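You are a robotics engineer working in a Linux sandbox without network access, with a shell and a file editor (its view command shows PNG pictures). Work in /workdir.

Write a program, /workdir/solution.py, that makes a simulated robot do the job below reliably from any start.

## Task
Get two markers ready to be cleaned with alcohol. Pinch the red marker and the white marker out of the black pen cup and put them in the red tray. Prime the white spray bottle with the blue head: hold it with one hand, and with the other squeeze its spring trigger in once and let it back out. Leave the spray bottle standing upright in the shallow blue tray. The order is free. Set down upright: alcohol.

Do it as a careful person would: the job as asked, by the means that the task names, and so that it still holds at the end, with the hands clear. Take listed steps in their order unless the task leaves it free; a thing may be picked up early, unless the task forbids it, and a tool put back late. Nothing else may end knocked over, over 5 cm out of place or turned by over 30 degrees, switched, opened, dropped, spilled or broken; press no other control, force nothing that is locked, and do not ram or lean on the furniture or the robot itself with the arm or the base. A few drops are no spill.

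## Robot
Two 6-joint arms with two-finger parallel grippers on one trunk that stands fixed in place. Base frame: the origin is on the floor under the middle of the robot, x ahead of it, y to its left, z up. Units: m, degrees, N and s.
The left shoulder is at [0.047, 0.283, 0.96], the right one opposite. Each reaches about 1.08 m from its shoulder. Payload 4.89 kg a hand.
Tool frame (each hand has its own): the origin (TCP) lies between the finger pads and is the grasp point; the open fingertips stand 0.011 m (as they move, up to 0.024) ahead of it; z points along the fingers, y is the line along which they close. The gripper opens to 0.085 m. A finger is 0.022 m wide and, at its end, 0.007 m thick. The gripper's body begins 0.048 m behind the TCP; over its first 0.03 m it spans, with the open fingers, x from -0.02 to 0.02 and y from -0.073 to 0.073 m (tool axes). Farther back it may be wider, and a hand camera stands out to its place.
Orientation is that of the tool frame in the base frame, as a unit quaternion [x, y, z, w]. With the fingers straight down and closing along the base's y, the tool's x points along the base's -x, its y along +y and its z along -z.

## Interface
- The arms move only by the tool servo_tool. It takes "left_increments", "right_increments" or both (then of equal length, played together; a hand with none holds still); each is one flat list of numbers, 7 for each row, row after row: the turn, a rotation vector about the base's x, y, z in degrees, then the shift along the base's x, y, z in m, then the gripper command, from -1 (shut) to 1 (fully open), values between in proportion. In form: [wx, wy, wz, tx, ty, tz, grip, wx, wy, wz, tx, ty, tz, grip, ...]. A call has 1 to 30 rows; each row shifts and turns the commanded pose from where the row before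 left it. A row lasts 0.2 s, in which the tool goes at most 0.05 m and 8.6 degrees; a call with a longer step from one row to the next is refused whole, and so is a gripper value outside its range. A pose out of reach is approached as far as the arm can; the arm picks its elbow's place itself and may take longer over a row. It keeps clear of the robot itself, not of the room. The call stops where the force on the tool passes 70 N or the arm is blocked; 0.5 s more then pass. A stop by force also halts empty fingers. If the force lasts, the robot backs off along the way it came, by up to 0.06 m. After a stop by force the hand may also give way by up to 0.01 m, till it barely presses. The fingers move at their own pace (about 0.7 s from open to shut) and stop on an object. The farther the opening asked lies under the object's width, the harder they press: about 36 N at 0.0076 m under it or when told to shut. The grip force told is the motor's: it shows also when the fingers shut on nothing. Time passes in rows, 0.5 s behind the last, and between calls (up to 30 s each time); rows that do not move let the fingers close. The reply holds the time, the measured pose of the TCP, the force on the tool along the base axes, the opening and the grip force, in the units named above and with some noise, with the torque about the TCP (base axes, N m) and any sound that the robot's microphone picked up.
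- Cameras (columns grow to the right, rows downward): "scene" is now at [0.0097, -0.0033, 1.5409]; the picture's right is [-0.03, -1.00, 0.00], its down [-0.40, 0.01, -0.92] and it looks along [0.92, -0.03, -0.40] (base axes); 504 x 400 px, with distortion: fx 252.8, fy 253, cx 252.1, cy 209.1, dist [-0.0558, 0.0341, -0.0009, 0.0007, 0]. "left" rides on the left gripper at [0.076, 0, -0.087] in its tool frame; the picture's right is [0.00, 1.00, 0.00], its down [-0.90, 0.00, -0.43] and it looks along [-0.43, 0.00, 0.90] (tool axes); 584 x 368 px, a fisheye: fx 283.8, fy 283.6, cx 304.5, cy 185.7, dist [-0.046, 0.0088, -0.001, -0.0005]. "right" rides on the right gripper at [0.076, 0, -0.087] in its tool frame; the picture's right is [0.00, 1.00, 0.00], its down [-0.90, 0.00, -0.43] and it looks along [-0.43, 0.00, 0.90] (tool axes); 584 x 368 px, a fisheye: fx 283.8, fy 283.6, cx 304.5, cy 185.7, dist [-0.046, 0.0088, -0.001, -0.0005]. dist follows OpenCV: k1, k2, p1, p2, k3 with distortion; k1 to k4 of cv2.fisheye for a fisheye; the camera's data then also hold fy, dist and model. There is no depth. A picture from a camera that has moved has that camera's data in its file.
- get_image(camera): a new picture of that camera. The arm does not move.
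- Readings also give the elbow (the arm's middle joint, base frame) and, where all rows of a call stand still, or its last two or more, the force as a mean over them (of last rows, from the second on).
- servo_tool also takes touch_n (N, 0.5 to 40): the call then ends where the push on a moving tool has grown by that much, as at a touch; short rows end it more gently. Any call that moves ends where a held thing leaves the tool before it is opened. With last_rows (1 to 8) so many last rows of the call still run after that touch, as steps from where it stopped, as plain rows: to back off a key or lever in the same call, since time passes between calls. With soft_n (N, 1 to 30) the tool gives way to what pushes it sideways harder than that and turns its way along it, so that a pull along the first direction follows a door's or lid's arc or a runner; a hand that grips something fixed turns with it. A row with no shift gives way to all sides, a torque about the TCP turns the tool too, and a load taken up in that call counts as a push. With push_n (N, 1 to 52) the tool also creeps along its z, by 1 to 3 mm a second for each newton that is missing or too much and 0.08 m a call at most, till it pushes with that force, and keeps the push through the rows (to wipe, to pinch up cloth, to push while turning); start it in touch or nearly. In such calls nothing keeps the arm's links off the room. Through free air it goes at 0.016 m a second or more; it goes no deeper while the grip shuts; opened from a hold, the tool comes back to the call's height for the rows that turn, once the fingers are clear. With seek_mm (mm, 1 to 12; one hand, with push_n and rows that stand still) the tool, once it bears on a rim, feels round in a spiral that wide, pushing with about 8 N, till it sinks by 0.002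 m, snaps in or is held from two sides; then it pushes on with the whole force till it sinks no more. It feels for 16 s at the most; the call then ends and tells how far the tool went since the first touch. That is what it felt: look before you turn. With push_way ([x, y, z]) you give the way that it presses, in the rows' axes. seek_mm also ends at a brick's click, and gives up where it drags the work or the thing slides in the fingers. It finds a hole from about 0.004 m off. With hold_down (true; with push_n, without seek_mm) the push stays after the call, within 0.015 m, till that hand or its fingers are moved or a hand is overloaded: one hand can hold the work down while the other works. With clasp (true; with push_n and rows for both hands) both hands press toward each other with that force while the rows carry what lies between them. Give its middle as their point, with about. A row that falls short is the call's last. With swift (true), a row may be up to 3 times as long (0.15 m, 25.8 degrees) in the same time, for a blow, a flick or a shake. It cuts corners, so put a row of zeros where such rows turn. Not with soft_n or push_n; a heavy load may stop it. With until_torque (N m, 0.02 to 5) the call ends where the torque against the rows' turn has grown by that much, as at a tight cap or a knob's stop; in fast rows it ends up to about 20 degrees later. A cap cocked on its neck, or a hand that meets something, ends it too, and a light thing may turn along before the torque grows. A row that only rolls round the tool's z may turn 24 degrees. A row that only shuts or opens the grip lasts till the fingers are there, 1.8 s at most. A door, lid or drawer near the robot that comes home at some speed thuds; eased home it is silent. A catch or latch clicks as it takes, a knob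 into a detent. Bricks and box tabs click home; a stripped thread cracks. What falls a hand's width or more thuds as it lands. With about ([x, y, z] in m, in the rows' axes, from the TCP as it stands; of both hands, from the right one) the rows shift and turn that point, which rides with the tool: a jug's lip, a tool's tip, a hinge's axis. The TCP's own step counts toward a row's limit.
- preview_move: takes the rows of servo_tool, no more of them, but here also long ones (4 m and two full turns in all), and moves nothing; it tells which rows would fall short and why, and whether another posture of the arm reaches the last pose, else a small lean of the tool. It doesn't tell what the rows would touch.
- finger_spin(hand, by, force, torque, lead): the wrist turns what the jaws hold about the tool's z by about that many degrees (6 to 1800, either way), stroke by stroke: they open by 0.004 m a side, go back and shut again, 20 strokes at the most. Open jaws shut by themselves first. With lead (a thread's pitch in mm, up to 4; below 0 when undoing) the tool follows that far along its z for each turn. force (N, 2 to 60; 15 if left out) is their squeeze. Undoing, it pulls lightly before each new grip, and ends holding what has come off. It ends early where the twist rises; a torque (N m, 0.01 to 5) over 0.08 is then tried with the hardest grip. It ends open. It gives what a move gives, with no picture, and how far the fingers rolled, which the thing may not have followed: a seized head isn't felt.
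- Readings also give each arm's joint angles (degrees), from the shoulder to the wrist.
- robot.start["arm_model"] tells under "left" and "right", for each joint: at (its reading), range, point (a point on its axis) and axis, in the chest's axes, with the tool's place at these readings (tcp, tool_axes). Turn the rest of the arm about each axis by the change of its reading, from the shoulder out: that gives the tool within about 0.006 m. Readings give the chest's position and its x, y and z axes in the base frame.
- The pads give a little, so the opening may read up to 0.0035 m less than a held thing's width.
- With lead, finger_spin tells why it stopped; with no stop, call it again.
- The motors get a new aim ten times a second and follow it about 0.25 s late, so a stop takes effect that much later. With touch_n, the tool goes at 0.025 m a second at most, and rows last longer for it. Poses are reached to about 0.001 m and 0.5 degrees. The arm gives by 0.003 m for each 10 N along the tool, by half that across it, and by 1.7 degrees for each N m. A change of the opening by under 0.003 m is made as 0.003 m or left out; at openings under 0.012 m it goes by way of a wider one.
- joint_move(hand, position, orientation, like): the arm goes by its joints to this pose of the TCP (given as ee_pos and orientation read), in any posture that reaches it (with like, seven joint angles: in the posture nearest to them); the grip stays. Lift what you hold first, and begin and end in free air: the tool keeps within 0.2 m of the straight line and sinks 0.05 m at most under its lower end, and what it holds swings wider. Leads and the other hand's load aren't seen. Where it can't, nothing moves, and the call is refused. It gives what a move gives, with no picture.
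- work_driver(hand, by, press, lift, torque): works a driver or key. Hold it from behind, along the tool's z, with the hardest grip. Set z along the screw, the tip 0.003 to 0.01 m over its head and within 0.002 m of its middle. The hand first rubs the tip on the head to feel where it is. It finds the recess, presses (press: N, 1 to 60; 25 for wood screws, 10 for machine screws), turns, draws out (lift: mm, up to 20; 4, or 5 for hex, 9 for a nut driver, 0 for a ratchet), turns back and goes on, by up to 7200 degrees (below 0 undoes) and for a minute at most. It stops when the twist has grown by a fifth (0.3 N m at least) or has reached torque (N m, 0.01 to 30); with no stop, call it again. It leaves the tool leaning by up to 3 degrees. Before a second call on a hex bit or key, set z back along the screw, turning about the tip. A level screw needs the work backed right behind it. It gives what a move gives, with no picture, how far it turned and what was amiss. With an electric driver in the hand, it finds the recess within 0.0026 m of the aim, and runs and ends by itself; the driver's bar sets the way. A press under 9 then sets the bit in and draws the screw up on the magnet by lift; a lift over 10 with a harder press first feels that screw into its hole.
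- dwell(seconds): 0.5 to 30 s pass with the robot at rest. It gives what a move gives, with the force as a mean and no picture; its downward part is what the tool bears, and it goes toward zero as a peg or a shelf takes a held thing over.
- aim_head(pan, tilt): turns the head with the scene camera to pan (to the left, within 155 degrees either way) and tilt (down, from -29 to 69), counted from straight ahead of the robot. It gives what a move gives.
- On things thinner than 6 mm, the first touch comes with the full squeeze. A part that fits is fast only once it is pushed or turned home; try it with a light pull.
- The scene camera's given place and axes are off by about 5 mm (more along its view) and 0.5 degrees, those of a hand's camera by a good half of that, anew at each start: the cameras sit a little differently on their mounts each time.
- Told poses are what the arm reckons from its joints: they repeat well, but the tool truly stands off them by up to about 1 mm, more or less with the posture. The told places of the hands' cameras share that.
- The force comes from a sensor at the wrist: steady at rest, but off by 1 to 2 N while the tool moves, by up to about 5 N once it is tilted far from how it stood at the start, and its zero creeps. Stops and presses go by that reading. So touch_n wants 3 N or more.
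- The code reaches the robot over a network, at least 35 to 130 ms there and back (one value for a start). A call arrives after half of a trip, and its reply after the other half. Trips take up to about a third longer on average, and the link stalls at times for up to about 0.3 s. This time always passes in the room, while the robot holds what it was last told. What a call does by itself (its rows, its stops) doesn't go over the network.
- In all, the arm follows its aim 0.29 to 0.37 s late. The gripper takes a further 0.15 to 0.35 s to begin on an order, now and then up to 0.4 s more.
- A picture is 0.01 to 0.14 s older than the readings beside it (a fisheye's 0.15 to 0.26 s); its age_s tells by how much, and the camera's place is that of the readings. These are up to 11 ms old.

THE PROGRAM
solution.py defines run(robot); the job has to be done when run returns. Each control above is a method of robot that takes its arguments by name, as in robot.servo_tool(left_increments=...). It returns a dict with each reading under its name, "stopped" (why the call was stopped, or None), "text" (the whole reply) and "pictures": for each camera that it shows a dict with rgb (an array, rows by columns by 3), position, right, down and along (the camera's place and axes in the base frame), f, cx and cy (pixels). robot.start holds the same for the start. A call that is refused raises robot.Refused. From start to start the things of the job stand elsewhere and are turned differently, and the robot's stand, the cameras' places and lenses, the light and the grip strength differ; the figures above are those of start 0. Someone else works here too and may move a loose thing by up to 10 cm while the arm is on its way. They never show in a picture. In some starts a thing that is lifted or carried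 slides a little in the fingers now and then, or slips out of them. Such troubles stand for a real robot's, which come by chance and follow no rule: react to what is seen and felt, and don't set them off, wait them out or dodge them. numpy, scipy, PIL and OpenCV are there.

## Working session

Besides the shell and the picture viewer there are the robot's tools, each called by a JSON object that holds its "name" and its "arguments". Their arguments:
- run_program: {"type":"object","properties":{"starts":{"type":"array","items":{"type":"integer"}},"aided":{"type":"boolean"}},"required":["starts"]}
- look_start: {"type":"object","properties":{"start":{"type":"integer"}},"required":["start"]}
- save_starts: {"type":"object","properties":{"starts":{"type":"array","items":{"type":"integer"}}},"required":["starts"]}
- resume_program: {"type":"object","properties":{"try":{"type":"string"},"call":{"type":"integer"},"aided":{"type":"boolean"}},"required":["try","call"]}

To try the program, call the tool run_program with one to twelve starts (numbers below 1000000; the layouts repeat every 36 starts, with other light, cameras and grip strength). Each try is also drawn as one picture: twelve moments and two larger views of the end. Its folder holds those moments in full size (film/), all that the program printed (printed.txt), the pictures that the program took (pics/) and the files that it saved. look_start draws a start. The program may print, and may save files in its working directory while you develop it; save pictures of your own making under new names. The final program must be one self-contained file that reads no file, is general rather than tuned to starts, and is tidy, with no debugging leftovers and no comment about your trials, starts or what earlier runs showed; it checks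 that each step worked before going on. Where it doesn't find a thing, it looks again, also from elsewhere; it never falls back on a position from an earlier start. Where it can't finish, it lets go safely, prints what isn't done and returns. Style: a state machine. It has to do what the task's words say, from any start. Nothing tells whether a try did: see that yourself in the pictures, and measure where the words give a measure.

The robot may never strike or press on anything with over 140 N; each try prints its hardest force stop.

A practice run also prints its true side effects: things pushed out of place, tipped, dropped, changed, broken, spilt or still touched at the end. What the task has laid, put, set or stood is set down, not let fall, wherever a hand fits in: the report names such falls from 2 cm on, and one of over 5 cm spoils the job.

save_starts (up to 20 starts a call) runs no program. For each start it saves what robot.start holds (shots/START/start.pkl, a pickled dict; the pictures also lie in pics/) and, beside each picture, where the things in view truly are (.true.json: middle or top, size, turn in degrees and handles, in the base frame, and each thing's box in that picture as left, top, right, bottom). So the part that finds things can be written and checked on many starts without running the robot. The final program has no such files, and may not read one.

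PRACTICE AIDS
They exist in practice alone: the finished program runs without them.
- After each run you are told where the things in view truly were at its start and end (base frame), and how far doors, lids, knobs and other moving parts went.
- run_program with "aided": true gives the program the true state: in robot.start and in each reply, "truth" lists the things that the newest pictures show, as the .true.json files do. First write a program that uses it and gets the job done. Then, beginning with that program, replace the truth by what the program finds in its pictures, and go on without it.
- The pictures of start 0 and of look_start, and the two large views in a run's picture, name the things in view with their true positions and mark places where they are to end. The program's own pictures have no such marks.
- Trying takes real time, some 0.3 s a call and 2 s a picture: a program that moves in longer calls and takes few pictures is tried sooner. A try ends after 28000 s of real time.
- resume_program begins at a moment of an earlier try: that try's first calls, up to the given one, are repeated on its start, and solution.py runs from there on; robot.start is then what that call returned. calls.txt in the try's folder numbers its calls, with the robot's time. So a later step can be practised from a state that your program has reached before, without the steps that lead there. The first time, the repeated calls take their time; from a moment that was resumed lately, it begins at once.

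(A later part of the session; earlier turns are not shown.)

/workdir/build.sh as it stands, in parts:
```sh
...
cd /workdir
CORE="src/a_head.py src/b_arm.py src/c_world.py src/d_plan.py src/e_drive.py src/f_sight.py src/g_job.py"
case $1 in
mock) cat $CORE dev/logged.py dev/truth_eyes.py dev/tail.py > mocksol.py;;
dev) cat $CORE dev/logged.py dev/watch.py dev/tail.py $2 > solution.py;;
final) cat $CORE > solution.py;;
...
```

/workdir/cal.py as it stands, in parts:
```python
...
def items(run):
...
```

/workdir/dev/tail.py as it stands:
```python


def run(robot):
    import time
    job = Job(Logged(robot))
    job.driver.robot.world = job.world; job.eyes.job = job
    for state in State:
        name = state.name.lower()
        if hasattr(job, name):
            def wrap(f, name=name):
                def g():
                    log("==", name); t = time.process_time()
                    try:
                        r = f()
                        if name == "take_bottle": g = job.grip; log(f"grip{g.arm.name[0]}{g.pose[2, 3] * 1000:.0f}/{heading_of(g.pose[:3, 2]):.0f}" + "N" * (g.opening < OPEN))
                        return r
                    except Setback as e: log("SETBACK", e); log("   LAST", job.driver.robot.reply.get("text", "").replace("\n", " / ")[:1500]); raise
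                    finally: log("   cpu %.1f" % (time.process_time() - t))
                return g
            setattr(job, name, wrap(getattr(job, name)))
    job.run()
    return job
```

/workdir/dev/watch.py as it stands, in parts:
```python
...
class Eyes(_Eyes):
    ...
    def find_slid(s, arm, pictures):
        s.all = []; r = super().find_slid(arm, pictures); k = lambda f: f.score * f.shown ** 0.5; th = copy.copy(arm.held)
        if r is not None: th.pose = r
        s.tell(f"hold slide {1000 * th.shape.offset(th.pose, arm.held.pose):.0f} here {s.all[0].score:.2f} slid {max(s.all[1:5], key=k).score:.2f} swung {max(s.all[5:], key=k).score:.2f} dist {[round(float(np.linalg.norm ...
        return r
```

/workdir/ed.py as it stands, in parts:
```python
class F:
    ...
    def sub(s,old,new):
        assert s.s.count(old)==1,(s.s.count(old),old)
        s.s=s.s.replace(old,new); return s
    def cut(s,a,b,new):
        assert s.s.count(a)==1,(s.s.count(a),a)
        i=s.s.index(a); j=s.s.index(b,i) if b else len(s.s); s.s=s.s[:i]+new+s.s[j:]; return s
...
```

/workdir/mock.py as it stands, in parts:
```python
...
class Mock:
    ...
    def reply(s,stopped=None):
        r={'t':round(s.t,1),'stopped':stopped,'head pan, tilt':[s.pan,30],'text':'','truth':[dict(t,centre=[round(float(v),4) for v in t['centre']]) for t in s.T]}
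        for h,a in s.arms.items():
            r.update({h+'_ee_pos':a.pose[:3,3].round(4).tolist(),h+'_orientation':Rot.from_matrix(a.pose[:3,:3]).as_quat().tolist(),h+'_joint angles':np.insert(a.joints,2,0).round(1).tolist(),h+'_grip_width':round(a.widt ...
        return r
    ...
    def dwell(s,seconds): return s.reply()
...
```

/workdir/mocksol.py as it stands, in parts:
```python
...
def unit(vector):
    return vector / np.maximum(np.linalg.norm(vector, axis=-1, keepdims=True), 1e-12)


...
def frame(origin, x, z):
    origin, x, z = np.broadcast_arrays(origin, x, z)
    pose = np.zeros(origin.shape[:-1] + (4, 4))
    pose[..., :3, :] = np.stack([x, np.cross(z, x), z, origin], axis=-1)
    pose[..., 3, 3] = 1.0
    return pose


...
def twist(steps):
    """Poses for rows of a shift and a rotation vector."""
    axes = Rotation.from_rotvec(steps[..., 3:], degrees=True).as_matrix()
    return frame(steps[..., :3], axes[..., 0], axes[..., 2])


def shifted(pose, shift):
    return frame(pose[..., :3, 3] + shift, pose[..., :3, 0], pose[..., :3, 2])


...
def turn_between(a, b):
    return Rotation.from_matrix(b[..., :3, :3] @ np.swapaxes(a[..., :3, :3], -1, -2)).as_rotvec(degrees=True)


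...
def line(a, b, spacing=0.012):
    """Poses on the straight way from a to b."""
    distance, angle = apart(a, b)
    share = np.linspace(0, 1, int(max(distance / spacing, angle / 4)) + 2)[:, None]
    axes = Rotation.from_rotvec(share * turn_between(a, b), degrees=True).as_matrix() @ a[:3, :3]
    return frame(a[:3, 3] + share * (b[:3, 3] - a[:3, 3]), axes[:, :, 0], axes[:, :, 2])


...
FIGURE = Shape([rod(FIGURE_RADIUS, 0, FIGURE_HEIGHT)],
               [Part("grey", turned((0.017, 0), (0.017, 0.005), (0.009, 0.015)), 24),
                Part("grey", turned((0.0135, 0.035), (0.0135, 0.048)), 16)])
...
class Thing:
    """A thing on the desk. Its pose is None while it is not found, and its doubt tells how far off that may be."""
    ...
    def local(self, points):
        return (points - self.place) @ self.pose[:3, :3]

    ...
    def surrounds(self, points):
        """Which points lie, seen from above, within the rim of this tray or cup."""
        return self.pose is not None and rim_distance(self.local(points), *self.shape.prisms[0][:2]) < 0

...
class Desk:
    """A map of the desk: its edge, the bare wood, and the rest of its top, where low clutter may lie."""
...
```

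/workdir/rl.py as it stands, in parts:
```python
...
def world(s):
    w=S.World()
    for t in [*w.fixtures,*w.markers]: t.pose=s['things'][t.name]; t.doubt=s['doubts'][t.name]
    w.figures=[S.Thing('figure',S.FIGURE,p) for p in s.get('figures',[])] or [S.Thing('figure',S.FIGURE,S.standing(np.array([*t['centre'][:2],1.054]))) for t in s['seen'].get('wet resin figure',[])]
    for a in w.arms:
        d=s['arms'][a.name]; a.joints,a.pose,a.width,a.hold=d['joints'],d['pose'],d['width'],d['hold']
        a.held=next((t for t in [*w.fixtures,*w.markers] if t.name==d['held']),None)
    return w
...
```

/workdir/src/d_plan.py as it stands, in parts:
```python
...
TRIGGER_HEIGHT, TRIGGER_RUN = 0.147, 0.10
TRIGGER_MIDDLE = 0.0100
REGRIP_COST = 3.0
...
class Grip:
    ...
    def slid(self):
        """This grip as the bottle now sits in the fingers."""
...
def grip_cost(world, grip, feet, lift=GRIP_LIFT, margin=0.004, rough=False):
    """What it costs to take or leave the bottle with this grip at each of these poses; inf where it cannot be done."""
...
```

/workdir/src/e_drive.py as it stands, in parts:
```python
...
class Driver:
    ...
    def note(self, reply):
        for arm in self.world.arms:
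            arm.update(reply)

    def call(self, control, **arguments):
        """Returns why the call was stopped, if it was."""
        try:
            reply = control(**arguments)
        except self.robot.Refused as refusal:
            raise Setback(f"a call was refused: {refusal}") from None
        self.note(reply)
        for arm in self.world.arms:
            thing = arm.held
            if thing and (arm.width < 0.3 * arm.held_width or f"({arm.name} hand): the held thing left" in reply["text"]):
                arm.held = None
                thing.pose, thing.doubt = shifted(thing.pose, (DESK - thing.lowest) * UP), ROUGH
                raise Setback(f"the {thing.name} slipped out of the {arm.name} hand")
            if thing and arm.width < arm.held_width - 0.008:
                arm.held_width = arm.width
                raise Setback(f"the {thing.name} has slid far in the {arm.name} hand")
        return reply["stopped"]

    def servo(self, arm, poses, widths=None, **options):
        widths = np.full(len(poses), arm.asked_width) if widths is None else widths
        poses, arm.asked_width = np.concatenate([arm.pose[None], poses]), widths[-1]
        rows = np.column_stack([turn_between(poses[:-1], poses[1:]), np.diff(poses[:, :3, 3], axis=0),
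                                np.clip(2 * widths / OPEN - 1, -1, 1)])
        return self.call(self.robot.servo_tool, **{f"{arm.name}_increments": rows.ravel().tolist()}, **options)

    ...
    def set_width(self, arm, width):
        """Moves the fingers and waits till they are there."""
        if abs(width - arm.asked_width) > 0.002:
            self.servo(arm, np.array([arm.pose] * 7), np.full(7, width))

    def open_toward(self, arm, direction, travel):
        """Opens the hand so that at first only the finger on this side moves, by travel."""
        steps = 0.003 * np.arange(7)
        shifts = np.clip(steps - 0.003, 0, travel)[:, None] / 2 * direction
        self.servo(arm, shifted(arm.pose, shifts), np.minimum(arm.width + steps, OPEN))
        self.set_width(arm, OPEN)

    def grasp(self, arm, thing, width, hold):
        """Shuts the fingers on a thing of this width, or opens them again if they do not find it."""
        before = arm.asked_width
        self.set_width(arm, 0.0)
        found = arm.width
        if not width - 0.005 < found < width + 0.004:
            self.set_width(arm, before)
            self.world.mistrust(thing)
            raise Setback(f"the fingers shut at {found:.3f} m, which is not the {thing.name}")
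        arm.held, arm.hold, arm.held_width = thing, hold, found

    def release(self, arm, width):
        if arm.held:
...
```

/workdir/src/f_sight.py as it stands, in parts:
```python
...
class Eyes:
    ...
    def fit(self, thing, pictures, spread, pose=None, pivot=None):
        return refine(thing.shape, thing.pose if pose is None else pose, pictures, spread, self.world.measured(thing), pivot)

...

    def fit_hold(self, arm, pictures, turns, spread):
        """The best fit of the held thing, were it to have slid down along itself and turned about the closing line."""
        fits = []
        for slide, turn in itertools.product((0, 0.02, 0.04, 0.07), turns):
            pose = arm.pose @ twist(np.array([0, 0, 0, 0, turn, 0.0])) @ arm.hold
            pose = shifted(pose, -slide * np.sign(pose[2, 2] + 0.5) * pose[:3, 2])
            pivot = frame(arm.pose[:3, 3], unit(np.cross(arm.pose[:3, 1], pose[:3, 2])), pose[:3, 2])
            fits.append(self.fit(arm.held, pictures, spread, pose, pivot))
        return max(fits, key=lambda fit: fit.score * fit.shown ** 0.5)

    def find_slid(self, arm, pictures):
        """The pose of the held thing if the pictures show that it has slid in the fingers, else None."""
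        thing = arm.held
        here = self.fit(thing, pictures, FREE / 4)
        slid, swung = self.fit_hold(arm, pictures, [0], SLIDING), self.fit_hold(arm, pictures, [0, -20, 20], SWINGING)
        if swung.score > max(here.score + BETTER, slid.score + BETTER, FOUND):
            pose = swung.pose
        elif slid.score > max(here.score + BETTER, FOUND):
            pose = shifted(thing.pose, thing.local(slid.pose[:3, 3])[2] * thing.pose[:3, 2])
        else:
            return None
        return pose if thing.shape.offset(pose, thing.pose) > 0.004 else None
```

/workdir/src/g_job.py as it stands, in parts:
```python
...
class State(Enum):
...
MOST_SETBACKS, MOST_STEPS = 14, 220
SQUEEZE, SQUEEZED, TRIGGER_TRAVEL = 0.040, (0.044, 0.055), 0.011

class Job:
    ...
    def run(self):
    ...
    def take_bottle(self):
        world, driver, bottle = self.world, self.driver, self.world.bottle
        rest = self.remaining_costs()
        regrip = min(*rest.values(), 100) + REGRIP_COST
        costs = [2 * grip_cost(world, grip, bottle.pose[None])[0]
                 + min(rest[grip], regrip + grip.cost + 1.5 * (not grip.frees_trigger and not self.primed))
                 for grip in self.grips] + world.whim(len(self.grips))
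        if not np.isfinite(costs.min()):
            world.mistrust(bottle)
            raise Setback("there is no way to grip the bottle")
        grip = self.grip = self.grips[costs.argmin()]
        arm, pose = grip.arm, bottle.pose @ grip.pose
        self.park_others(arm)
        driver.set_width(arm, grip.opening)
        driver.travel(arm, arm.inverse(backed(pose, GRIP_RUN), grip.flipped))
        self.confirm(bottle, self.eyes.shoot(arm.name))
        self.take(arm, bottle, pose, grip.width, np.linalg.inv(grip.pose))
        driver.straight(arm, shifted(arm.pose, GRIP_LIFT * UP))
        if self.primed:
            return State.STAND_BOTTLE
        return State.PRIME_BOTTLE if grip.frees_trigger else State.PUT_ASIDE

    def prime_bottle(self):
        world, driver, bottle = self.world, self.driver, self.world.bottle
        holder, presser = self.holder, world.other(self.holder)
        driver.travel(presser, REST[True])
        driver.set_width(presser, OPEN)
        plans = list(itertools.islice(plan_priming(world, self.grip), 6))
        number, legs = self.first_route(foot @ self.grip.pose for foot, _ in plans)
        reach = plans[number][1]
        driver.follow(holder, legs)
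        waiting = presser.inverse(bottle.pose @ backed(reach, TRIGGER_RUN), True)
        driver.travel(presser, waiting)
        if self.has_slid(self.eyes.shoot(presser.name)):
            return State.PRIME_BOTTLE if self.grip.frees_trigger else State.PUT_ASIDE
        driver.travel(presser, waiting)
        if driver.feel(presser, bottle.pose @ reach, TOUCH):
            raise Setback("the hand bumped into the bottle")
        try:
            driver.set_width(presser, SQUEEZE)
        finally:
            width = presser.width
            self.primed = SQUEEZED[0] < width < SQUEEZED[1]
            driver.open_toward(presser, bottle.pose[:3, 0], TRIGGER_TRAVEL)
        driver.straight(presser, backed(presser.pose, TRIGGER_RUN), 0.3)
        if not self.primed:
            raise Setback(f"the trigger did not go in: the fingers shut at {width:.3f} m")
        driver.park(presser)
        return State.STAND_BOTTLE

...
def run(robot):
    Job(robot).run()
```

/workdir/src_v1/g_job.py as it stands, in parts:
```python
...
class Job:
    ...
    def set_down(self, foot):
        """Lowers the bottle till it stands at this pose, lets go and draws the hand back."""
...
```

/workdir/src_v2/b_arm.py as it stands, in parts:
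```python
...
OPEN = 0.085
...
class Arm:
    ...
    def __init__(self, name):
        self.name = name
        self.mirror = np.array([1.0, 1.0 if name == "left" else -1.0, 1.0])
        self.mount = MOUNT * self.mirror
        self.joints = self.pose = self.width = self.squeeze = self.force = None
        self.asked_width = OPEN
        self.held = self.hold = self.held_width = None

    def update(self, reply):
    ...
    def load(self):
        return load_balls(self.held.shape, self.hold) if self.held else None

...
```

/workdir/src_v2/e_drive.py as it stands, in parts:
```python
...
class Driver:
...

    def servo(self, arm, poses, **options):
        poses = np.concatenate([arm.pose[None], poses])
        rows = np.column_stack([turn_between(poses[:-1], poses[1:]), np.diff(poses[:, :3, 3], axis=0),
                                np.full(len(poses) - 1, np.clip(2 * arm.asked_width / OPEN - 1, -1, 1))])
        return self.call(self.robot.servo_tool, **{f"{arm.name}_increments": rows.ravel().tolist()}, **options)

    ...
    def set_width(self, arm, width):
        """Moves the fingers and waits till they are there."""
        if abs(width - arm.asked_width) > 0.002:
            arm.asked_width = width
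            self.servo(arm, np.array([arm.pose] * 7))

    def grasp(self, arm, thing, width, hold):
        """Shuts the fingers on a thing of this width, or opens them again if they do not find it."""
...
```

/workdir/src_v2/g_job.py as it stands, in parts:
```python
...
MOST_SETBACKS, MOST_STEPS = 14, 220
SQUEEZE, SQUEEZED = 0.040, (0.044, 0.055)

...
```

```bash
cd /workdir && for s in 61 62; do awk '/== prime_bottle/{f=1} /== stand_bottle/{f=0} f' runs/013_start$s/log.txt | tail -n 16 | grep -v "cpu" | cut -c1-200; done; awk '/== lay_marker/{n++} n==2&&/== survey/{exit} n==2' runs/013_start69/log.txt | cut -c1-200
```

```text
  [145] servo_tool t=422.3 [('l', 5)] L[0.5922, -0.1171, 1.2377] 0.0852/0.2 R[0.6021, -0.2218, 1.165] 0.0499/29.5 
        HOLD [0, 1, 0] F[3.8, -3.8, -3.6]
  [146] servo_tool t=427.2 [('l', 21)] L[0.6183, -0.2132, 1.2372] 0.0852/0.1 R[0.602, -0.2218, 1.165] 0.0499/30.1 
        HOLD [0, 1, 0] F[3.8, -4.0, -3.3]
  [147] servo_tool t=429.9 [('l', 7)] L[0.6162, -0.2123, 1.2367] 0.0512/29.5 R[0.6038, -0.2232, 1.1661] 0.0499/29.9 
        alcohol s [0.62, -0.22, 1.197] y-165.0 t3  | alcohol s [0.64, -0.216, 1.259] yNone tNone 20.0 | HOLD [0, 1, -1] F[7.8, -7.0, -1.3]
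        TEXT ['heard: click'] ['stopped', 'text', 't', 'chest position', 'chest axes', 'head pan, tilt', 'heard', 'truth', 'pictures']
  [148] servo_tool t=433.4 [('l', 7)] L[0.6232, -0.2115, 1.2376] 0.0696/0.0 R[0.6021, -0.2219, 1.1653] 0.0499/29.8 
        alcohol s [0.618, -0.218, 1.196] y-165.0 t4  | HOLD [0, 0, -2] F[3.3, -2.5, -2.8]
  [149] servo_tool t=435.9 [('l', 7)] L[0.6233, -0.2115, 1.2375] 0.0852/0.1 R[0.6022, -0.2219, 1.1653] 0.0499/29.2 
        HOLD [0, 0, -2] F[3.4, -2.5, -3.1]
  [150] servo_tool t=439.5 [('l', 14)] L[0.5968, -0.1149, 1.2373] 0.0852/0.1 R[0.6022, -0.2218, 1.1653] 0.0499/29.5 
        HOLD [0, 0, -2] F[2.9, -3.0, -3.3]
  [151] servo_tool t=444.8 [('l', 23)] L[0.5475, 0.4123, 1.5307] 0.0852/0.1 R[0.6022, -0.2218, 1.1652] 0.0499/29.1 
        HOLD [0, 0, -2] F[2.8, -3.7, -3.5]
  [149] servo_tool t=420.0 [('r', 5)] L[0.7861, -0.1532, 1.1653] 0.0499/33.9 R[0.6951, -0.2037, 1.2368] 0.0852/0.1 
        HOLD [1, 0, 0] F[1.3, -4.1, -2.6]
  [150] servo_tool t=425.1 [('r', 22)] L[0.7862, -0.1532, 1.1653] 0.0499/33.3 R[0.7814, -0.1538, 1.2365] 0.0852/0.1 
        HOLD [1, 0, -1] F[1.3, -4.0, -2.5]
  [151] servo_tool t=428.0 [('r', 7)] L[0.7866, -0.1511, 1.1654] 0.0499/33.0 R[0.7811, -0.1554, 1.2361] 0.0511/32.3 
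        alcohol s [0.787, -0.151, 1.197] y-60.0 t3  | alcohol s [0.777, -0.132, 1.259] yNone tNone 20.0 | HOLD [1, 0, 2] F[2.5, -0.6, -1.4]
        TEXT ['heard: click'] ['stopped', 'text', 't', 'chest position', 'chest axes', 'head pan, tilt', 'heard', 'truth', 'pictures']
  [152] servo_tool t=431.3 [('r', 7)] L[0.7859, -0.153, 1.165] 0.0499/32.7 R[0.7784, -0.1491, 1.2366] 0.0696/0.0 
        alcohol s [0.786, -0.153, 1.197] y-60.0 t3  | HOLD [1, 0, 2] F[1.1, -4.2, -2.5]
  [153] servo_tool t=433.7 [('r', 7)] L[0.7859, -0.153, 1.165] 0.0499/33.0 R[0.7785, -0.1491, 1.2365] 0.0852/0.1 
        HOLD [1, 0, 2] F[1.0, -4.2, -2.4]
  [154] servo_tool t=437.2 [('r', 14)] L[0.7859, -0.1531, 1.165] 0.0499/33.4 R[0.6919, -0.1996, 1.2381] 0.0852/0.0 
        HOLD [1, 0, 2] F[1.1, -3.8, -2.4]
  [155] servo_tool t=441.1 [('r', 16)] L[0.7859, -0.153, 1.165] 0.0499/33.1 R[0.5469, -0.4122, 1.53] 0.0852/0.1 
        HOLD [1, 0, 2] F[1.5, -4.1, -2.5]
== lay_marker
  [83] servo_tool t=234.3 [('r', 24)] L[0.8123, 0.1304, 1.3135] 0.0135/29.1 R[0.8962, -0.089, 1.29] 0.0851/0.0 
        marker pe [0.824, 0.129, 1.266] y0.0 t0  | HOLD [1, 0, -1] F[-0.6, -1.6, 1.5]
  [84] servo_tool t=237.1 [('l', 11)] L[0.9487, 0.2056, 1.3127] 0.0135/28.5 R[0.8963, -0.0893, 1.2901] 0.0851/0.0 
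        marker pe [0.96, 0.205, 1.266] y0.0 t0  | HOLD [0, 1, -2] F[-0.7, -1.5, 1.0]
  [85] servo_tool t=243.7 [('l', 30)] L[1.0026, 0.3727, 1.1384] 0.0135/28.8 R[0.8962, -0.0892, 1.2901] 0.0851/0.1 
        marker pe [1.033, 0.413, 1.126] y-36.0 t86  | HOLD [1, 0, 3] F[0.8, -0.6, 1.2]
  [86] get_image right
  [87] get_image left
  * hold slide 0 here 0.47 slid 0.47 swung 0.48 dist [0.63, 0.13] red marker [1.031, 0.411, 1.127] z[-0.48, -0.88, -0.01] y-28 - ERR [-2, -2, 1] off 3
  * moved? red tray False 0.84/0.78 d5
  [88] servo_tool t=248.8 [('l', 10)] L[1.0025, 0.3732, 1.0951] 0.0135/28.7 R[0.8963, -0.0893, 1.2901] 0.0851/0.1 
        marker pe [1.033, 0.412, 1.082] y-37.0 t86  | HOLD [0, 0, 2] F[-0.2, -0.7, 1.0]
  [89] servo_tool t=251.4 [('l', 15)] L[1.0022, 0.3731, 1.0818] 0.0135/28.7 R[0.8962, -0.0893, 1.2901] 0.0851/0.0 stopped in row 10 (left hand): the force on the tool changed by as much as was asked
        marker pe [1.033, 0.412, 1.069] y-37.0 t86  | HOLD [0, 1, 2] F[0.9, -1.0, 2.0]
  [90] servo_tool t=253.0 [('l', 5)] L[1.0022, 0.3731, 1.0818] 0.0135/29.2 R[0.8962, -0.0893, 1.2901] 0.0851/0.1 
        HOLD [0, 1, 2] F[0.5, -1.4, 1.8]
  [91] servo_tool t=255.4 [('l', 7)] L[1.0019, 0.3732, 1.084] 0.0231/0.1 R[0.8961, -0.0893, 1.2902] 0.0851/0.0 
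        marker pe [1.049, 0.402, 1.061] y150.0 t89  | red tray [1.002, 0.427, 1.067] y61.0 t0  | marker pe [0.991, 0.436, 1.061] y-33.0 t89 
  [92] servo_tool t=257.6 [('l', 8)] L[1.0022, 0.373, 1.1372] 0.0238/0.1 R[0.8962, -0.0893, 1.2901] 0.0851/0.0 
   cpu 2.6
```

```bash
cd /workdir && awk '/== stand_bottle/{f=1} f' runs/013_start68/log.txt | grep -v "cpu\|LAST\|== choose\|get_image\|aim_head\|== recover" | awk 'NR<12 || !/^  \[|^        /' | cut -c1-180 | head -50; grep -B3 -A3 "moved? spray bottle True" runs/013_start69/log.txt | cut -c1-180
```

```text
== stand_bottle
  [129] servo_tool t=380.0 [('l', 19)] L[0.5332, -0.0345, 1.378] 0.0852/0.1 R[0.6324, -0.044, 1.1646] 0.0508/38.3 
        HOLD [-1, 1, -2] F[0.3, 1.9, 0.3]
  [130] servo_tool t=384.0 [('r', 25)] L[0.5341, -0.0344, 1.3778] 0.0852/0.1 R[0.7154, -0.296, 1.2074] 0.0296/32.8 stopped in row 15 (right hand): the held thing left the tool
        alcohol s [0.683, -0.318, 1.162] y-147.0 t25  | HOLD [-85, 3, -43] F[1.2, 1.5, -0.5]
SETBACK the spray bottle slipped out of the right hand
  [131] servo_tool t=388.8 [('r', 20)] L[0.534, -0.0344, 1.3778] 0.0852/0.2 R[0.6395, -0.3404, 1.2227] 0.0296/33.4 
        alcohol s [0.607, -0.362, 1.177] y-147.0 t25 
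== survey
  [132] servo_tool t=393.5 [('l', 19)] L[0.5471, 0.4119, 1.5311] 0.0852/0.0 R[0.6395, -0.3403, 1.2227] 0.0296/32.9 
  [133] servo_tool t=396.3 [('r', 10)] L[0.5473, 0.4118, 1.531] 0.0852/0.2 R[0.5434, -0.232, 1.3526] 0.0296/32.7 
  * locate spray bottle [0.723, -0.291, 1.05] z[-0.01, -0.01, 1.0] y30 - ERR [242, 109, -329] off 414
== measure
  * measure spray bottle [0.723, -0.291, 1.05] z[-0.01, -0.01, 1.0] y30 - ERR [215, 50, -32] off 138
SETBACK the spray bottle is not where it should be
== survey
== search
  * locate spray bottle [0.522, -0.35, 1.083] z[0.99, 0.07, 0.13] y4 0.35/0.96 ERR [14, -9, 1] off 18
== measure
  * measure spray bottle [0.506, -0.34, 1.083] z[0.99, 0.07, 0.13] y4 0.35/1.00 ERR [-2, 1, 1] off 2
== take_bottle
  * moved? spray bottle False 0.47/0.77 d6
gripr75/0
== stand_bottle
SETBACK there is no way to carry the spray bottle
== survey
== put_aside
  * hold slide 0 here 0.10 slid 0.13 swung 0.18 dist [0.39, 0.1] spray bottle [0.507, -0.341, 1.124] z[0.99, 0.07, 0.13] y4 - ERR [0, 3, 34] off 37
== survey
== measure
  * measure spray bottle [0.733, -0.785, 1.05] z[0.0, 0.0, 1.0] y26 0.43/1.00 ERR [2, 0, 0] off 3
== take_bottle
  * moved? spray bottle False 0.56/0.70 d6
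gripr75/-90
== stand_bottle
  * hold slide 0 here 0.51 slid 0.52 swung 0.52 dist [0.63, 0.11] spray bottle [0.774, -0.471, 1.119] z[-0.0, -0.0, 1.0] y45 - ERR [0, 1, 4] off 6
  * moved? blue tray False 0.51/0.86 d4
== survey
== measure
  * measure spray bottle [0.775, -0.472, 1.054] z[0.0, 0.0, 1.0] y45 0.49/0.97 ERR [2, 1, 0] off 3
== finish
  [119] servo_tool t=341.8 [('r', 23)] L[0.3367, 0.3561, 1.4574] 0.0851/0.1 R[0.3366, -0.3551, 1.4577] 0.0851/0.0 
  [120] aim_head t=342.9 [] L[0.3368, 0.356, 1.4574] 0.0851/0.1 R[0.3369, -0.3552, 1.4575] 0.0851/0.0 
  [121] get_image scene
  * moved? spray bottle True 0.07/1.00 d13
  * locate spray bottle [0.968, -0.4, 1.05] z[0.0, 0.0, 1.0] y-174 0.63/1.00 ERR [31, -6, 0] off 39
   cpu 0.9
== choose
```

```bash
cd /workdir && awk '/== take_bottle/{f=1} f' runs/013_start69/log.txt | grep -v "cpu\|LAST\|== choose\|aim_head\|== recover" | sed -n '8,36p' | cut -c1-170; echo; awk '/== take_bottle/{n++} n==2' runs/013_start68/log.txt | grep -v "cpu\|LAST\|== choose\|aim_head\|== recover" | sed -n '7,42p' | cut -c1-150
```

```text
  [109] servo_tool t=311.1 [('r', 7)] L[0.337, 0.3547, 1.4576] 0.0851/0.1 R[0.9852, -0.17, 1.1646] 0.066/28.4 
        alcohol s [0.995, -0.181, 1.196] y87.0 t0  | HOLD [1, 0, -2] F[0.5, -0.1, -2.2]
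gripr75/90
== put_aside
  [110] servo_tool t=315.4 [('l', 18)] L[0.7697, 0.2202, 1.4391] 0.0851/0.1 R[0.9852, -0.1701, 1.1646] 0.066/28.8 
        HOLD [1, 0, -2] F[0.5, -0.3, -1.9]
  [111] get_image left
  [112] get_image right
  * hold slide 0 here 0.55 slid 0.57 swung 0.57 dist [0.62, 0.14] spray bottle [0.998, -0.171, 1.09] z[-0.0, -0.0, 1.0] y-94 - ERR [3, 0, 0] off 3
  [113] servo_tool t=323.4 [('l', 18)] L[0.3368, 0.3561, 1.4574] 0.0851/0.1 R[0.9852, -0.1699, 1.1645] 0.066/28.3 
        alcohol s [0.995, -0.18, 1.196] y87.0 t0  | HOLD [1, 1, -2] F[0.3, -0.5, -1.9]
  [114] servo_tool t=328.3 [('r', 17)] L[0.3367, 0.3562, 1.4574] 0.0851/0.1 R[0.9324, -0.3894, 1.1657] 0.066/28.6 
        alcohol s [0.927, -0.4, 1.156] y30.0 t1  | HOLD [36, 0, 20] F[1.6, 1.4, 6.4]
  [115] servo_tool t=329.3 [('r', 7)] L[0.3367, 0.3561, 1.4574] 0.0851/0.1 R[0.9321, -0.3899, 1.1658] 0.066/28.7 stopped in row 2 (right hand): the force on the tool chan
        HOLD [36, 1, 20] F[0.1, 0.7, 4.8]
  [116] servo_tool t=330.9 [('r', 5)] L[0.3369, 0.356, 1.4574] 0.0851/0.0 R[0.9331, -0.3896, 1.166] 0.066/29.2 
        alcohol s [0.928, -0.4, 1.156] y30.0 t1  | HOLD [36, 0, 20] F[0.2, -0.3, 0.4]
  [117] servo_tool t=333.4 [('r', 7)] L[0.3368, 0.356, 1.4574] 0.0851/0.2 R[0.9331, -0.3896, 1.166] 0.0851/0.1 
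        alcohol s [0.928, -0.399, 1.156] y30.0 t0 
  [118] servo_tool t=336.6 [('r', 13)] L[0.3368, 0.356, 1.4574] 0.0851/0.0 R[0.8986, -0.3271, 1.2215] 0.0851/0.0 
== survey
  [119] servo_tool t=341.8 [('r', 23)] L[0.3367, 0.3561, 1.4574] 0.0851/0.1 R[0.3366, -0.3551, 1.4577] 0.0851/0.0 
  [121] get_image scene
  * moved? spray bottle True 0.07/1.00 d13
  * locate spray bottle [0.968, -0.4, 1.05] z[0.0, 0.0, 1.0] y-174 0.63/1.00 ERR [31, -6, 0] off 39
== measure
  [122] servo_tool t=348.1 [('r', 18)] L[0.3368, 0.356, 1.4574] 0.0851/0.0 R[0.7962, -0.3998, 1.3346] 0.0851/0.1 
  [123] get_image right
  [124] servo_tool t=350.5 [('r', 8)] L[0.3369, 0.356, 1.4574] 0.0851/0.0 R[0.7994, -0.5212, 1.3605] 0.0851/0.0 

  * moved? spray bottle False 0.47/0.77 d6
  [172] servo_tool t=560.1 [('r', 20)] L[0.5471, 0.4118, 1.5311] 0.0852/0.0 R[0.5795, -0.3363, 1.1035] 0.0852/0.0 
  [173] servo_tool t=563.1 [('r', 7)] L[0.5472, 0.4118, 1.531] 0.0852/0.0 R[0.5795, -0.3362, 1.1035] 0.0501/38.0 
        alcohol s [0.614, -0.334, 1.087] y-176.0 t83 
  [174] servo_tool t=565.3 [('r', 7)] L[0.5473, 0.4118, 1.531] 0.0852/0.2 R[0.5798, -0.336, 1.1427] 0.0504/38.9 
        alcohol s [0.613, -0.336, 1.092] y156.0 t83  | HOLD [6, 2, 35] F[-0.4, 0.0, -2.6]
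gripr75/0
== stand_bottle
SETBACK there is no way to carry the spray bottle
== survey
        HOLD [6, 2, 35] F[-0.1, 0.1, -2.6]
  [176] get_image scene
== put_aside
  [177] servo_tool t=577.0 [('l', 23)] L[0.5192, -0.0781, 1.1995] 0.0852/0.1 R[0.5795, -0.336, 1.1432] 0.0504/38.9 
        alcohol s [0.613, -0.336, 1.093] y156.0 t83  | HOLD [6, 2, 34] F[0.4, 0.0, -2.4]
  [178] get_image left
  [179] get_image right
  * hold slide 0 here 0.10 slid 0.13 swung 0.18 dist [0.39, 0.1] spray bottle [0.507, -0.341, 1.124] z[0.99, 0.07, 0.13] y4 - ERR [0, 3, 34] off 37
  [180] servo_tool t=587.1 [('l', 23)] L[0.5469, 0.4125, 1.5305] 0.0852/0.2 R[0.5796, -0.3359, 1.1432] 0.0504/38.8 
        HOLD [6, 2, 34] F[0.3, -0.6, -2.9]
  [181] servo_tool t=591.8 [('r', 6)] L[0.5471, 0.4124, 1.5304] 0.0852/0.0 R[0.5792, -0.336, 1.168] 0.0504/39.2 
        alcohol s [0.612, -0.336, 1.117] y156.0 t83  | HOLD [6, 2, 35] F[-0.4, -0.6, -2.5]
  [182] servo_tool t=597.7 [('r', 25)] L[0.547, 0.4124, 1.5304] 0.0852/0.1 R[0.6784, -0.7458, 1.2943] 0.0504/39.0 
        alcohol s [0.727, -0.72, 1.321] y-154.0 t1  | HOLD [7, 1, 35] F[0.6, 0.9, -0.4]
  [183] servo_tool t=600.8 [('r', 11)] L[0.547, 0.4123, 1.5304] 0.0852/0.0 R[0.6914, -0.8055, 1.1653] 0.0504/39.0 
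        alcohol s [0.74, -0.779, 1.192] y-153.0 t1  | HOLD [7, 2, 35] F[0.2, 1.2, -0.2]
  [184] servo_tool t=603.0 [('r', 7)] L[0.5471, 0.4123, 1.5304] 0.0852/0.2 R[0.6921, -0.8045, 1.1374] 0.0504/38.2 
        alcohol s [0.741, -0.779, 1.164] y-154.0 t1  | HOLD [7, 2, 35] F[0.3, 0.7, -0.4]
  [185] servo_tool t=605.1 [('r', 15)] L[0.5469, 0.4125, 1.5305] 0.0852/0.0 R[0.6918, -0.8042, 1.1292] 0.0504/38.9 stopped in row 7 (right hand): the 
        alcohol s [0.74, -0.779, 1.156] y-154.0 t1  | HOLD [7, 2, 35] F[-0.5, 1.0, 2.3]
  [186] servo_tool t=606.9 [('r', 5)] L[0.547, 0.4123, 1.5304] 0.0852/0.0 R[0.692, -0.8042, 1.1295] 0.0504/38.6 
        alcohol s [0.74, -0.779, 1.157] y-154.0 t1  | HOLD [7, 2, 34] F[0.4, 1.0, -0.1]
  [187] servo_tool t=609.7 [('r', 7)] L[0.547, 0.4124, 1.5305] 0.0852/0.1 R[0.6919, -0.8043, 1.1298] 0.0852/0.0 
        alcohol s [0.74, -0.78, 1.156] y-153.0 t0 
  [188] servo_tool t=613.1 [('r', 13)] L[0.547, 0.4124, 1.5305] 0.0852/0.2 R[0.6174, -0.8471, 1.1574] 0.0852/0.1 
== survey
```

```bash
cd /workdir && cat > t.py <<'E'
from ed import F
with F('src/e_drive.py') as f:
    f.cut("""        self.note(reply)
        for arm in self.world.arms:
            thing""","""                arm.held = None""","""        self.note(reply)
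        if "held thing left" in reply["text"]:
            self.note(self.robot.dwell(seconds=1.5))  # The fingers may still catch it by a narrower part.
        for arm in self.world.arms:
            thing = arm.held
            if thing and arm.width < 0.3 * arm.held_width:
""")
    f.cut("    def servo(self","        return self.call(self.robot.servo_tool","""    def servo(self, arm, poses, **options):
        poses = np.concatenate([arm.pose[None], poses])
        rows = np.column_stack([turn_between(poses[:-1], poses[1:]), np.diff(poses[:, :3, 3], axis=0),
                                np.full(len(poses) - 1, np.clip(2 * arm.asked_width / OPEN - 1, -1, 1))])
""")
    f.cut("            self.servo(arm, np.array([arm.pose] * 7), np.full","    def grasp(","""            arm.asked_width = width
            self.servo(arm, np.array([arm.pose] * 7))

""")
    f.sub("""        arm.held, arm.hold, arm.held_width = thing, hold, found
""","""        arm.held, arm.hold, arm.held_width = thing, hold, found
        arm.slide_way = unit(-arm.pose[2, :3] * [1, 0, 1])
""")
with F('src/b_arm.py') as f:
    f.sub("""        self.held = self.hold = self.held_width = None
""","""        self.held = self.held_width = None
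        self.hold = self.slide_way = None  # How the held thing sits, and which way it may slide, in the tool frame.
""")
with F('src/f_sight.py') as f:
    f.cut("    def fit_hold(","    def find_slid(",'''    def fit_hold(self, arm, pictures, turns, spread):
        """The best fit of the held thing, were it to have slid down and turned about the fingers' closing line."""
        fits = []
        for slide, turn in itertools.product((0, 0.02, 0.04, 0.065, 0.09), turns):
            swung = arm.pose @ twist(np.array([0, 0, 0, 0, turn, 0.0]))
            pivot = swung @ frame(np.zeros(3), np.cross([0, 1, 0], arm.slide_way), arm.slide_way)
            fits.append(self.fit(arm.held, pictures, spread, swung @ shifted(arm.hold, slide * arm.slide_way), pivot))
        return max(fits, key=lambda fit: fit.score * fit.shown ** 0.5)

''')
    f.sub("""            pose = shifted(thing.pose, thing.local(slid.pose[:3, 3])[2] * thing.pose[:3, 2])
""","""            down = arm.pose[:3, :3] @ arm.slide_way
            pose = shifted(thing.pose, (slid.pose[:3, 3] - thing.place) @ down * down)
""")
with F('src/d_plan.py') as f:
    f.sub("TRIGGER_MIDDLE = 0.0100","TRIGGER_MIDDLE = 0.015")
with F('src/g_job.py') as f:
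    f.sub("driver.open_toward(presser, bottle.pose[:3, 0], TRIGGER_TRAVEL)","driver.set_width(presser, OPEN)")
    f.sub("SQUEEZE, SQUEEZED, TRIGGER_TRAVEL = 0.040, (0.044, 0.055), 0.011","SQUEEZE, SQUEEZED = 0.040, (0.044, 0.055)")
    f.sub("""        regrip = min(*rest.values(), 100) + REGRIP_COST
        costs = [2 * grip_cost(world, grip, bottle.pose[None])[0]
                 + min(rest[grip], regrip + grip.cost + 1.5 * (not grip.frees_trigger and not self.primed))
""","""        regrip, lying = min(*rest.values(), 100) + REGRIP_COST, not bottle.upright
        costs = [2 * grip_cost(world, grip, bottle.pose[None])[0]
                 + min(rest[grip] + 100 * lying, regrip + grip.cost + 1.5 * (not grip.frees_trigger and not self.primed))
""")
    f.sub("""        if self.primed:
            return State.STAND_BOTTLE
        return State.PRIME_BOTTLE if grip.frees_trigger else State.PUT_ASIDE
""","""        if lying or not (self.primed or grip.frees_trigger):
            return State.PUT_ASIDE
        return State.STAND_BOTTLE if self.primed else State.PRIME_BOTTLE
""")
with F('dev/watch.py') as f:
    f.sub("s.all[1:5]","s.all[1:6]"); f.sub("s.all[5:]","s.all[6:]")
with F('dev/tail.py') as f:
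    f.sub("    job.run()\n","    if 'restore' in globals(): restore(job)\n    job.run()\n")
E
python3 t.py; cat > resume.py <<'E'
"""resume.py RUN CALL FIRST_STATE [primed]: a dev build that goes on from that call of that run"""
import sys,glob,pickle,base64,numpy as np,subprocess,re
r,call,first=sys.argv[1],int(sys.argv[2]),sys.argv[3]
n=max(k for k in (int(f[-7:-4]) for f in glob.glob(f'runs/{r}/state_*.pkl')) if k<=call) if len(sys.argv)<6 else int(sys.argv[5])
s=pickle.load(open(f'runs/{r}/state_{n:03d}.pkl','rb')); d=np.load(f'runs/{r}/desk.npz')
L=lambda x:None if x is None else np.asarray(x).tolist()
data=dict(things={k:L(v) for k,v in s['things'].items()},doubts=s['doubts'],figures=[L(f) for f in s['figures']],seen=s['seen'],
  arms={k:dict(held=a['held'],hold=L(a['hold']),width=a['width'],pose=L(a['pose'])) for k,a in s['arms'].items()},top=np.packbits(d['top']).tobytes(),bare=np.packbits(d['bare']).tobytes())
open('dev/extra.py','w').write(f'''
def restore(job):
    import base64, zlib
    d = pickle.loads(zlib.decompress(base64.b64decode({base64.b64encode(__import__('zlib').compress(pickle.dumps(data)))!r}))); w = job.world
    job.driver.robot.seen = {{**d["seen"], **job.driver.robot.seen}}; job.driver.robot.n = {call}
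    A = lambda x: None if x is None else np.array(x)
    w.desk = Desk(*[np.unpackbits(np.frombuffer(d[k], np.uint8)).reshape(210, 320) > 0 for k in ("top", "bare")]); job.mapped = True
    np.savez_compressed("desk.npz", top=w.desk.beyond < 0, bare=w.desk.room > 0)
    for t in w.fixtures + w.markers: t.pose, t.doubt = A(d["things"][t.name]), d["doubts"][t.name]
    w.figures = [Thing("figure", FIGURE, A(p)) for p in d["figures"]]
    job.set_down = {{m for m in w.markers if m.pose is not None and w.red_tray.surrounds(m.place)}}; job.primed = {len(sys.argv)>4 and sys.argv[4]=='1'}
    for a in w.arms:
        e = d["arms"][a.name]
        if e["held"]:
            a.held = next(t for t in w.fixtures + w.markers if t.name == e["held"]); a.hold = A(e["hold"]); a.held_width = e["width"]; a.asked_width = 0.0
            a.slide_way = unit(-a.hold[:3, 2] * [1, 0, 1]); a.held.pose = a.pose @ a.hold; job.set_down.discard(a.held)
            if a.held is w.bottle: job.grip = min((g for g in job.grips if g.arm is a and g.flipped == a.flipped), key=lambda g: np.abs(g.pose @ a.hold - np.eye(4)).sum())
    search = job.search
    def once():
        job.search = search; job.driver.call(job.driver.robot.dwell, seconds=1.5); return State.{first}
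    job.search = once
''')
subprocess.run(['./build.sh','dev','dev/extra.py']); print('state',n)
E
python3 resume.py 013_start68 130 RECOVER 1
```

```text
state 121
```

{"name": "resume_program", "arguments": {"try": "013_start68", "call": 130, "aided": true}}

```text
start 68: the program ran to its end; ended at 719 s after 99 calls; force stops 0; side effects: none; picture: runs/014_start68/film.png
truly, at the start (base frame, m): alcohol sprayer middle [0.676, -0.159, 1.156], turned -121.0 degrees; alcohol sprayer trigger middle [0.691, -0.133, 1.217], turned to -0.0 degrees (shut 0.0, open 20.0); drip tray top [0.784, -0.477, 1.054], turned -52.0 degrees; marker pen middle [0.774, 0.08, 1.129], turned 0.0 degrees; red tray middle [0.797, 0.379, 1.067], turned -107.0 degrees; marker pen middle [0.753, 0.092, 1.129], turned 0.0 degrees
truly, at the end (base frame, m): alcohol sprayer middle [0.787, -0.465, 1.16], turned -150.0 degrees; alcohol sprayer trigger middle [0.812, -0.45, 1.221], turned to -0.0 degrees (shut 0.0, open 20.0); drip tray top [0.784, -0.477, 1.054], turned -52.0 degrees; marker pen middle [0.806, 0.376, 1.061], turned -175.0 degrees; red tray middle [0.796, 0.377, 1.067], turned -107.0 degrees; marker pen middle [0.775, 0.384, 1.061], turned 162.0 degrees
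truly, parts that move: alcohol sprayer trigger turns from 0 (shut) to 20 (open) degrees: -0 at the start, -0 to 20 on the way, -0 at the end
SEARCH: the spray bottle has slid far in the right hand
PUT_ASIDE: the right arm did not arrive: it fell short
PUT_ASIDE: the right arm did not arrive: it fell short
Both markers lie in the red tray, and the primed spray bottle stands in the blue tray.
```

```bash
cd /workdir && wc -l src/*.py && ls runs | tail -20 && grep -n "SETBACK" runs/014_start68/log.txt
```

```text
  273 src/a_head.py
  147 src/b_arm.py
  153 src/c_world.py
  309 src/d_plan.py
  133 src/e_drive.py
  348 src/f_sight.py
  402 src/g_job.py
 1765 total
012_start21
012_start22
012_start47
012_start48
012_start49
012_start55
012_start56
013_start58
013_start59
013_start60
013_start61
013_start62
013_start63
013_start64
013_start65
013_start66
013_start67
013_start68
013_start69
014_start68
22:SETBACK the right arm did not arrive: it fell short
50:SETBACK the right arm did not arrive: it fell short
```

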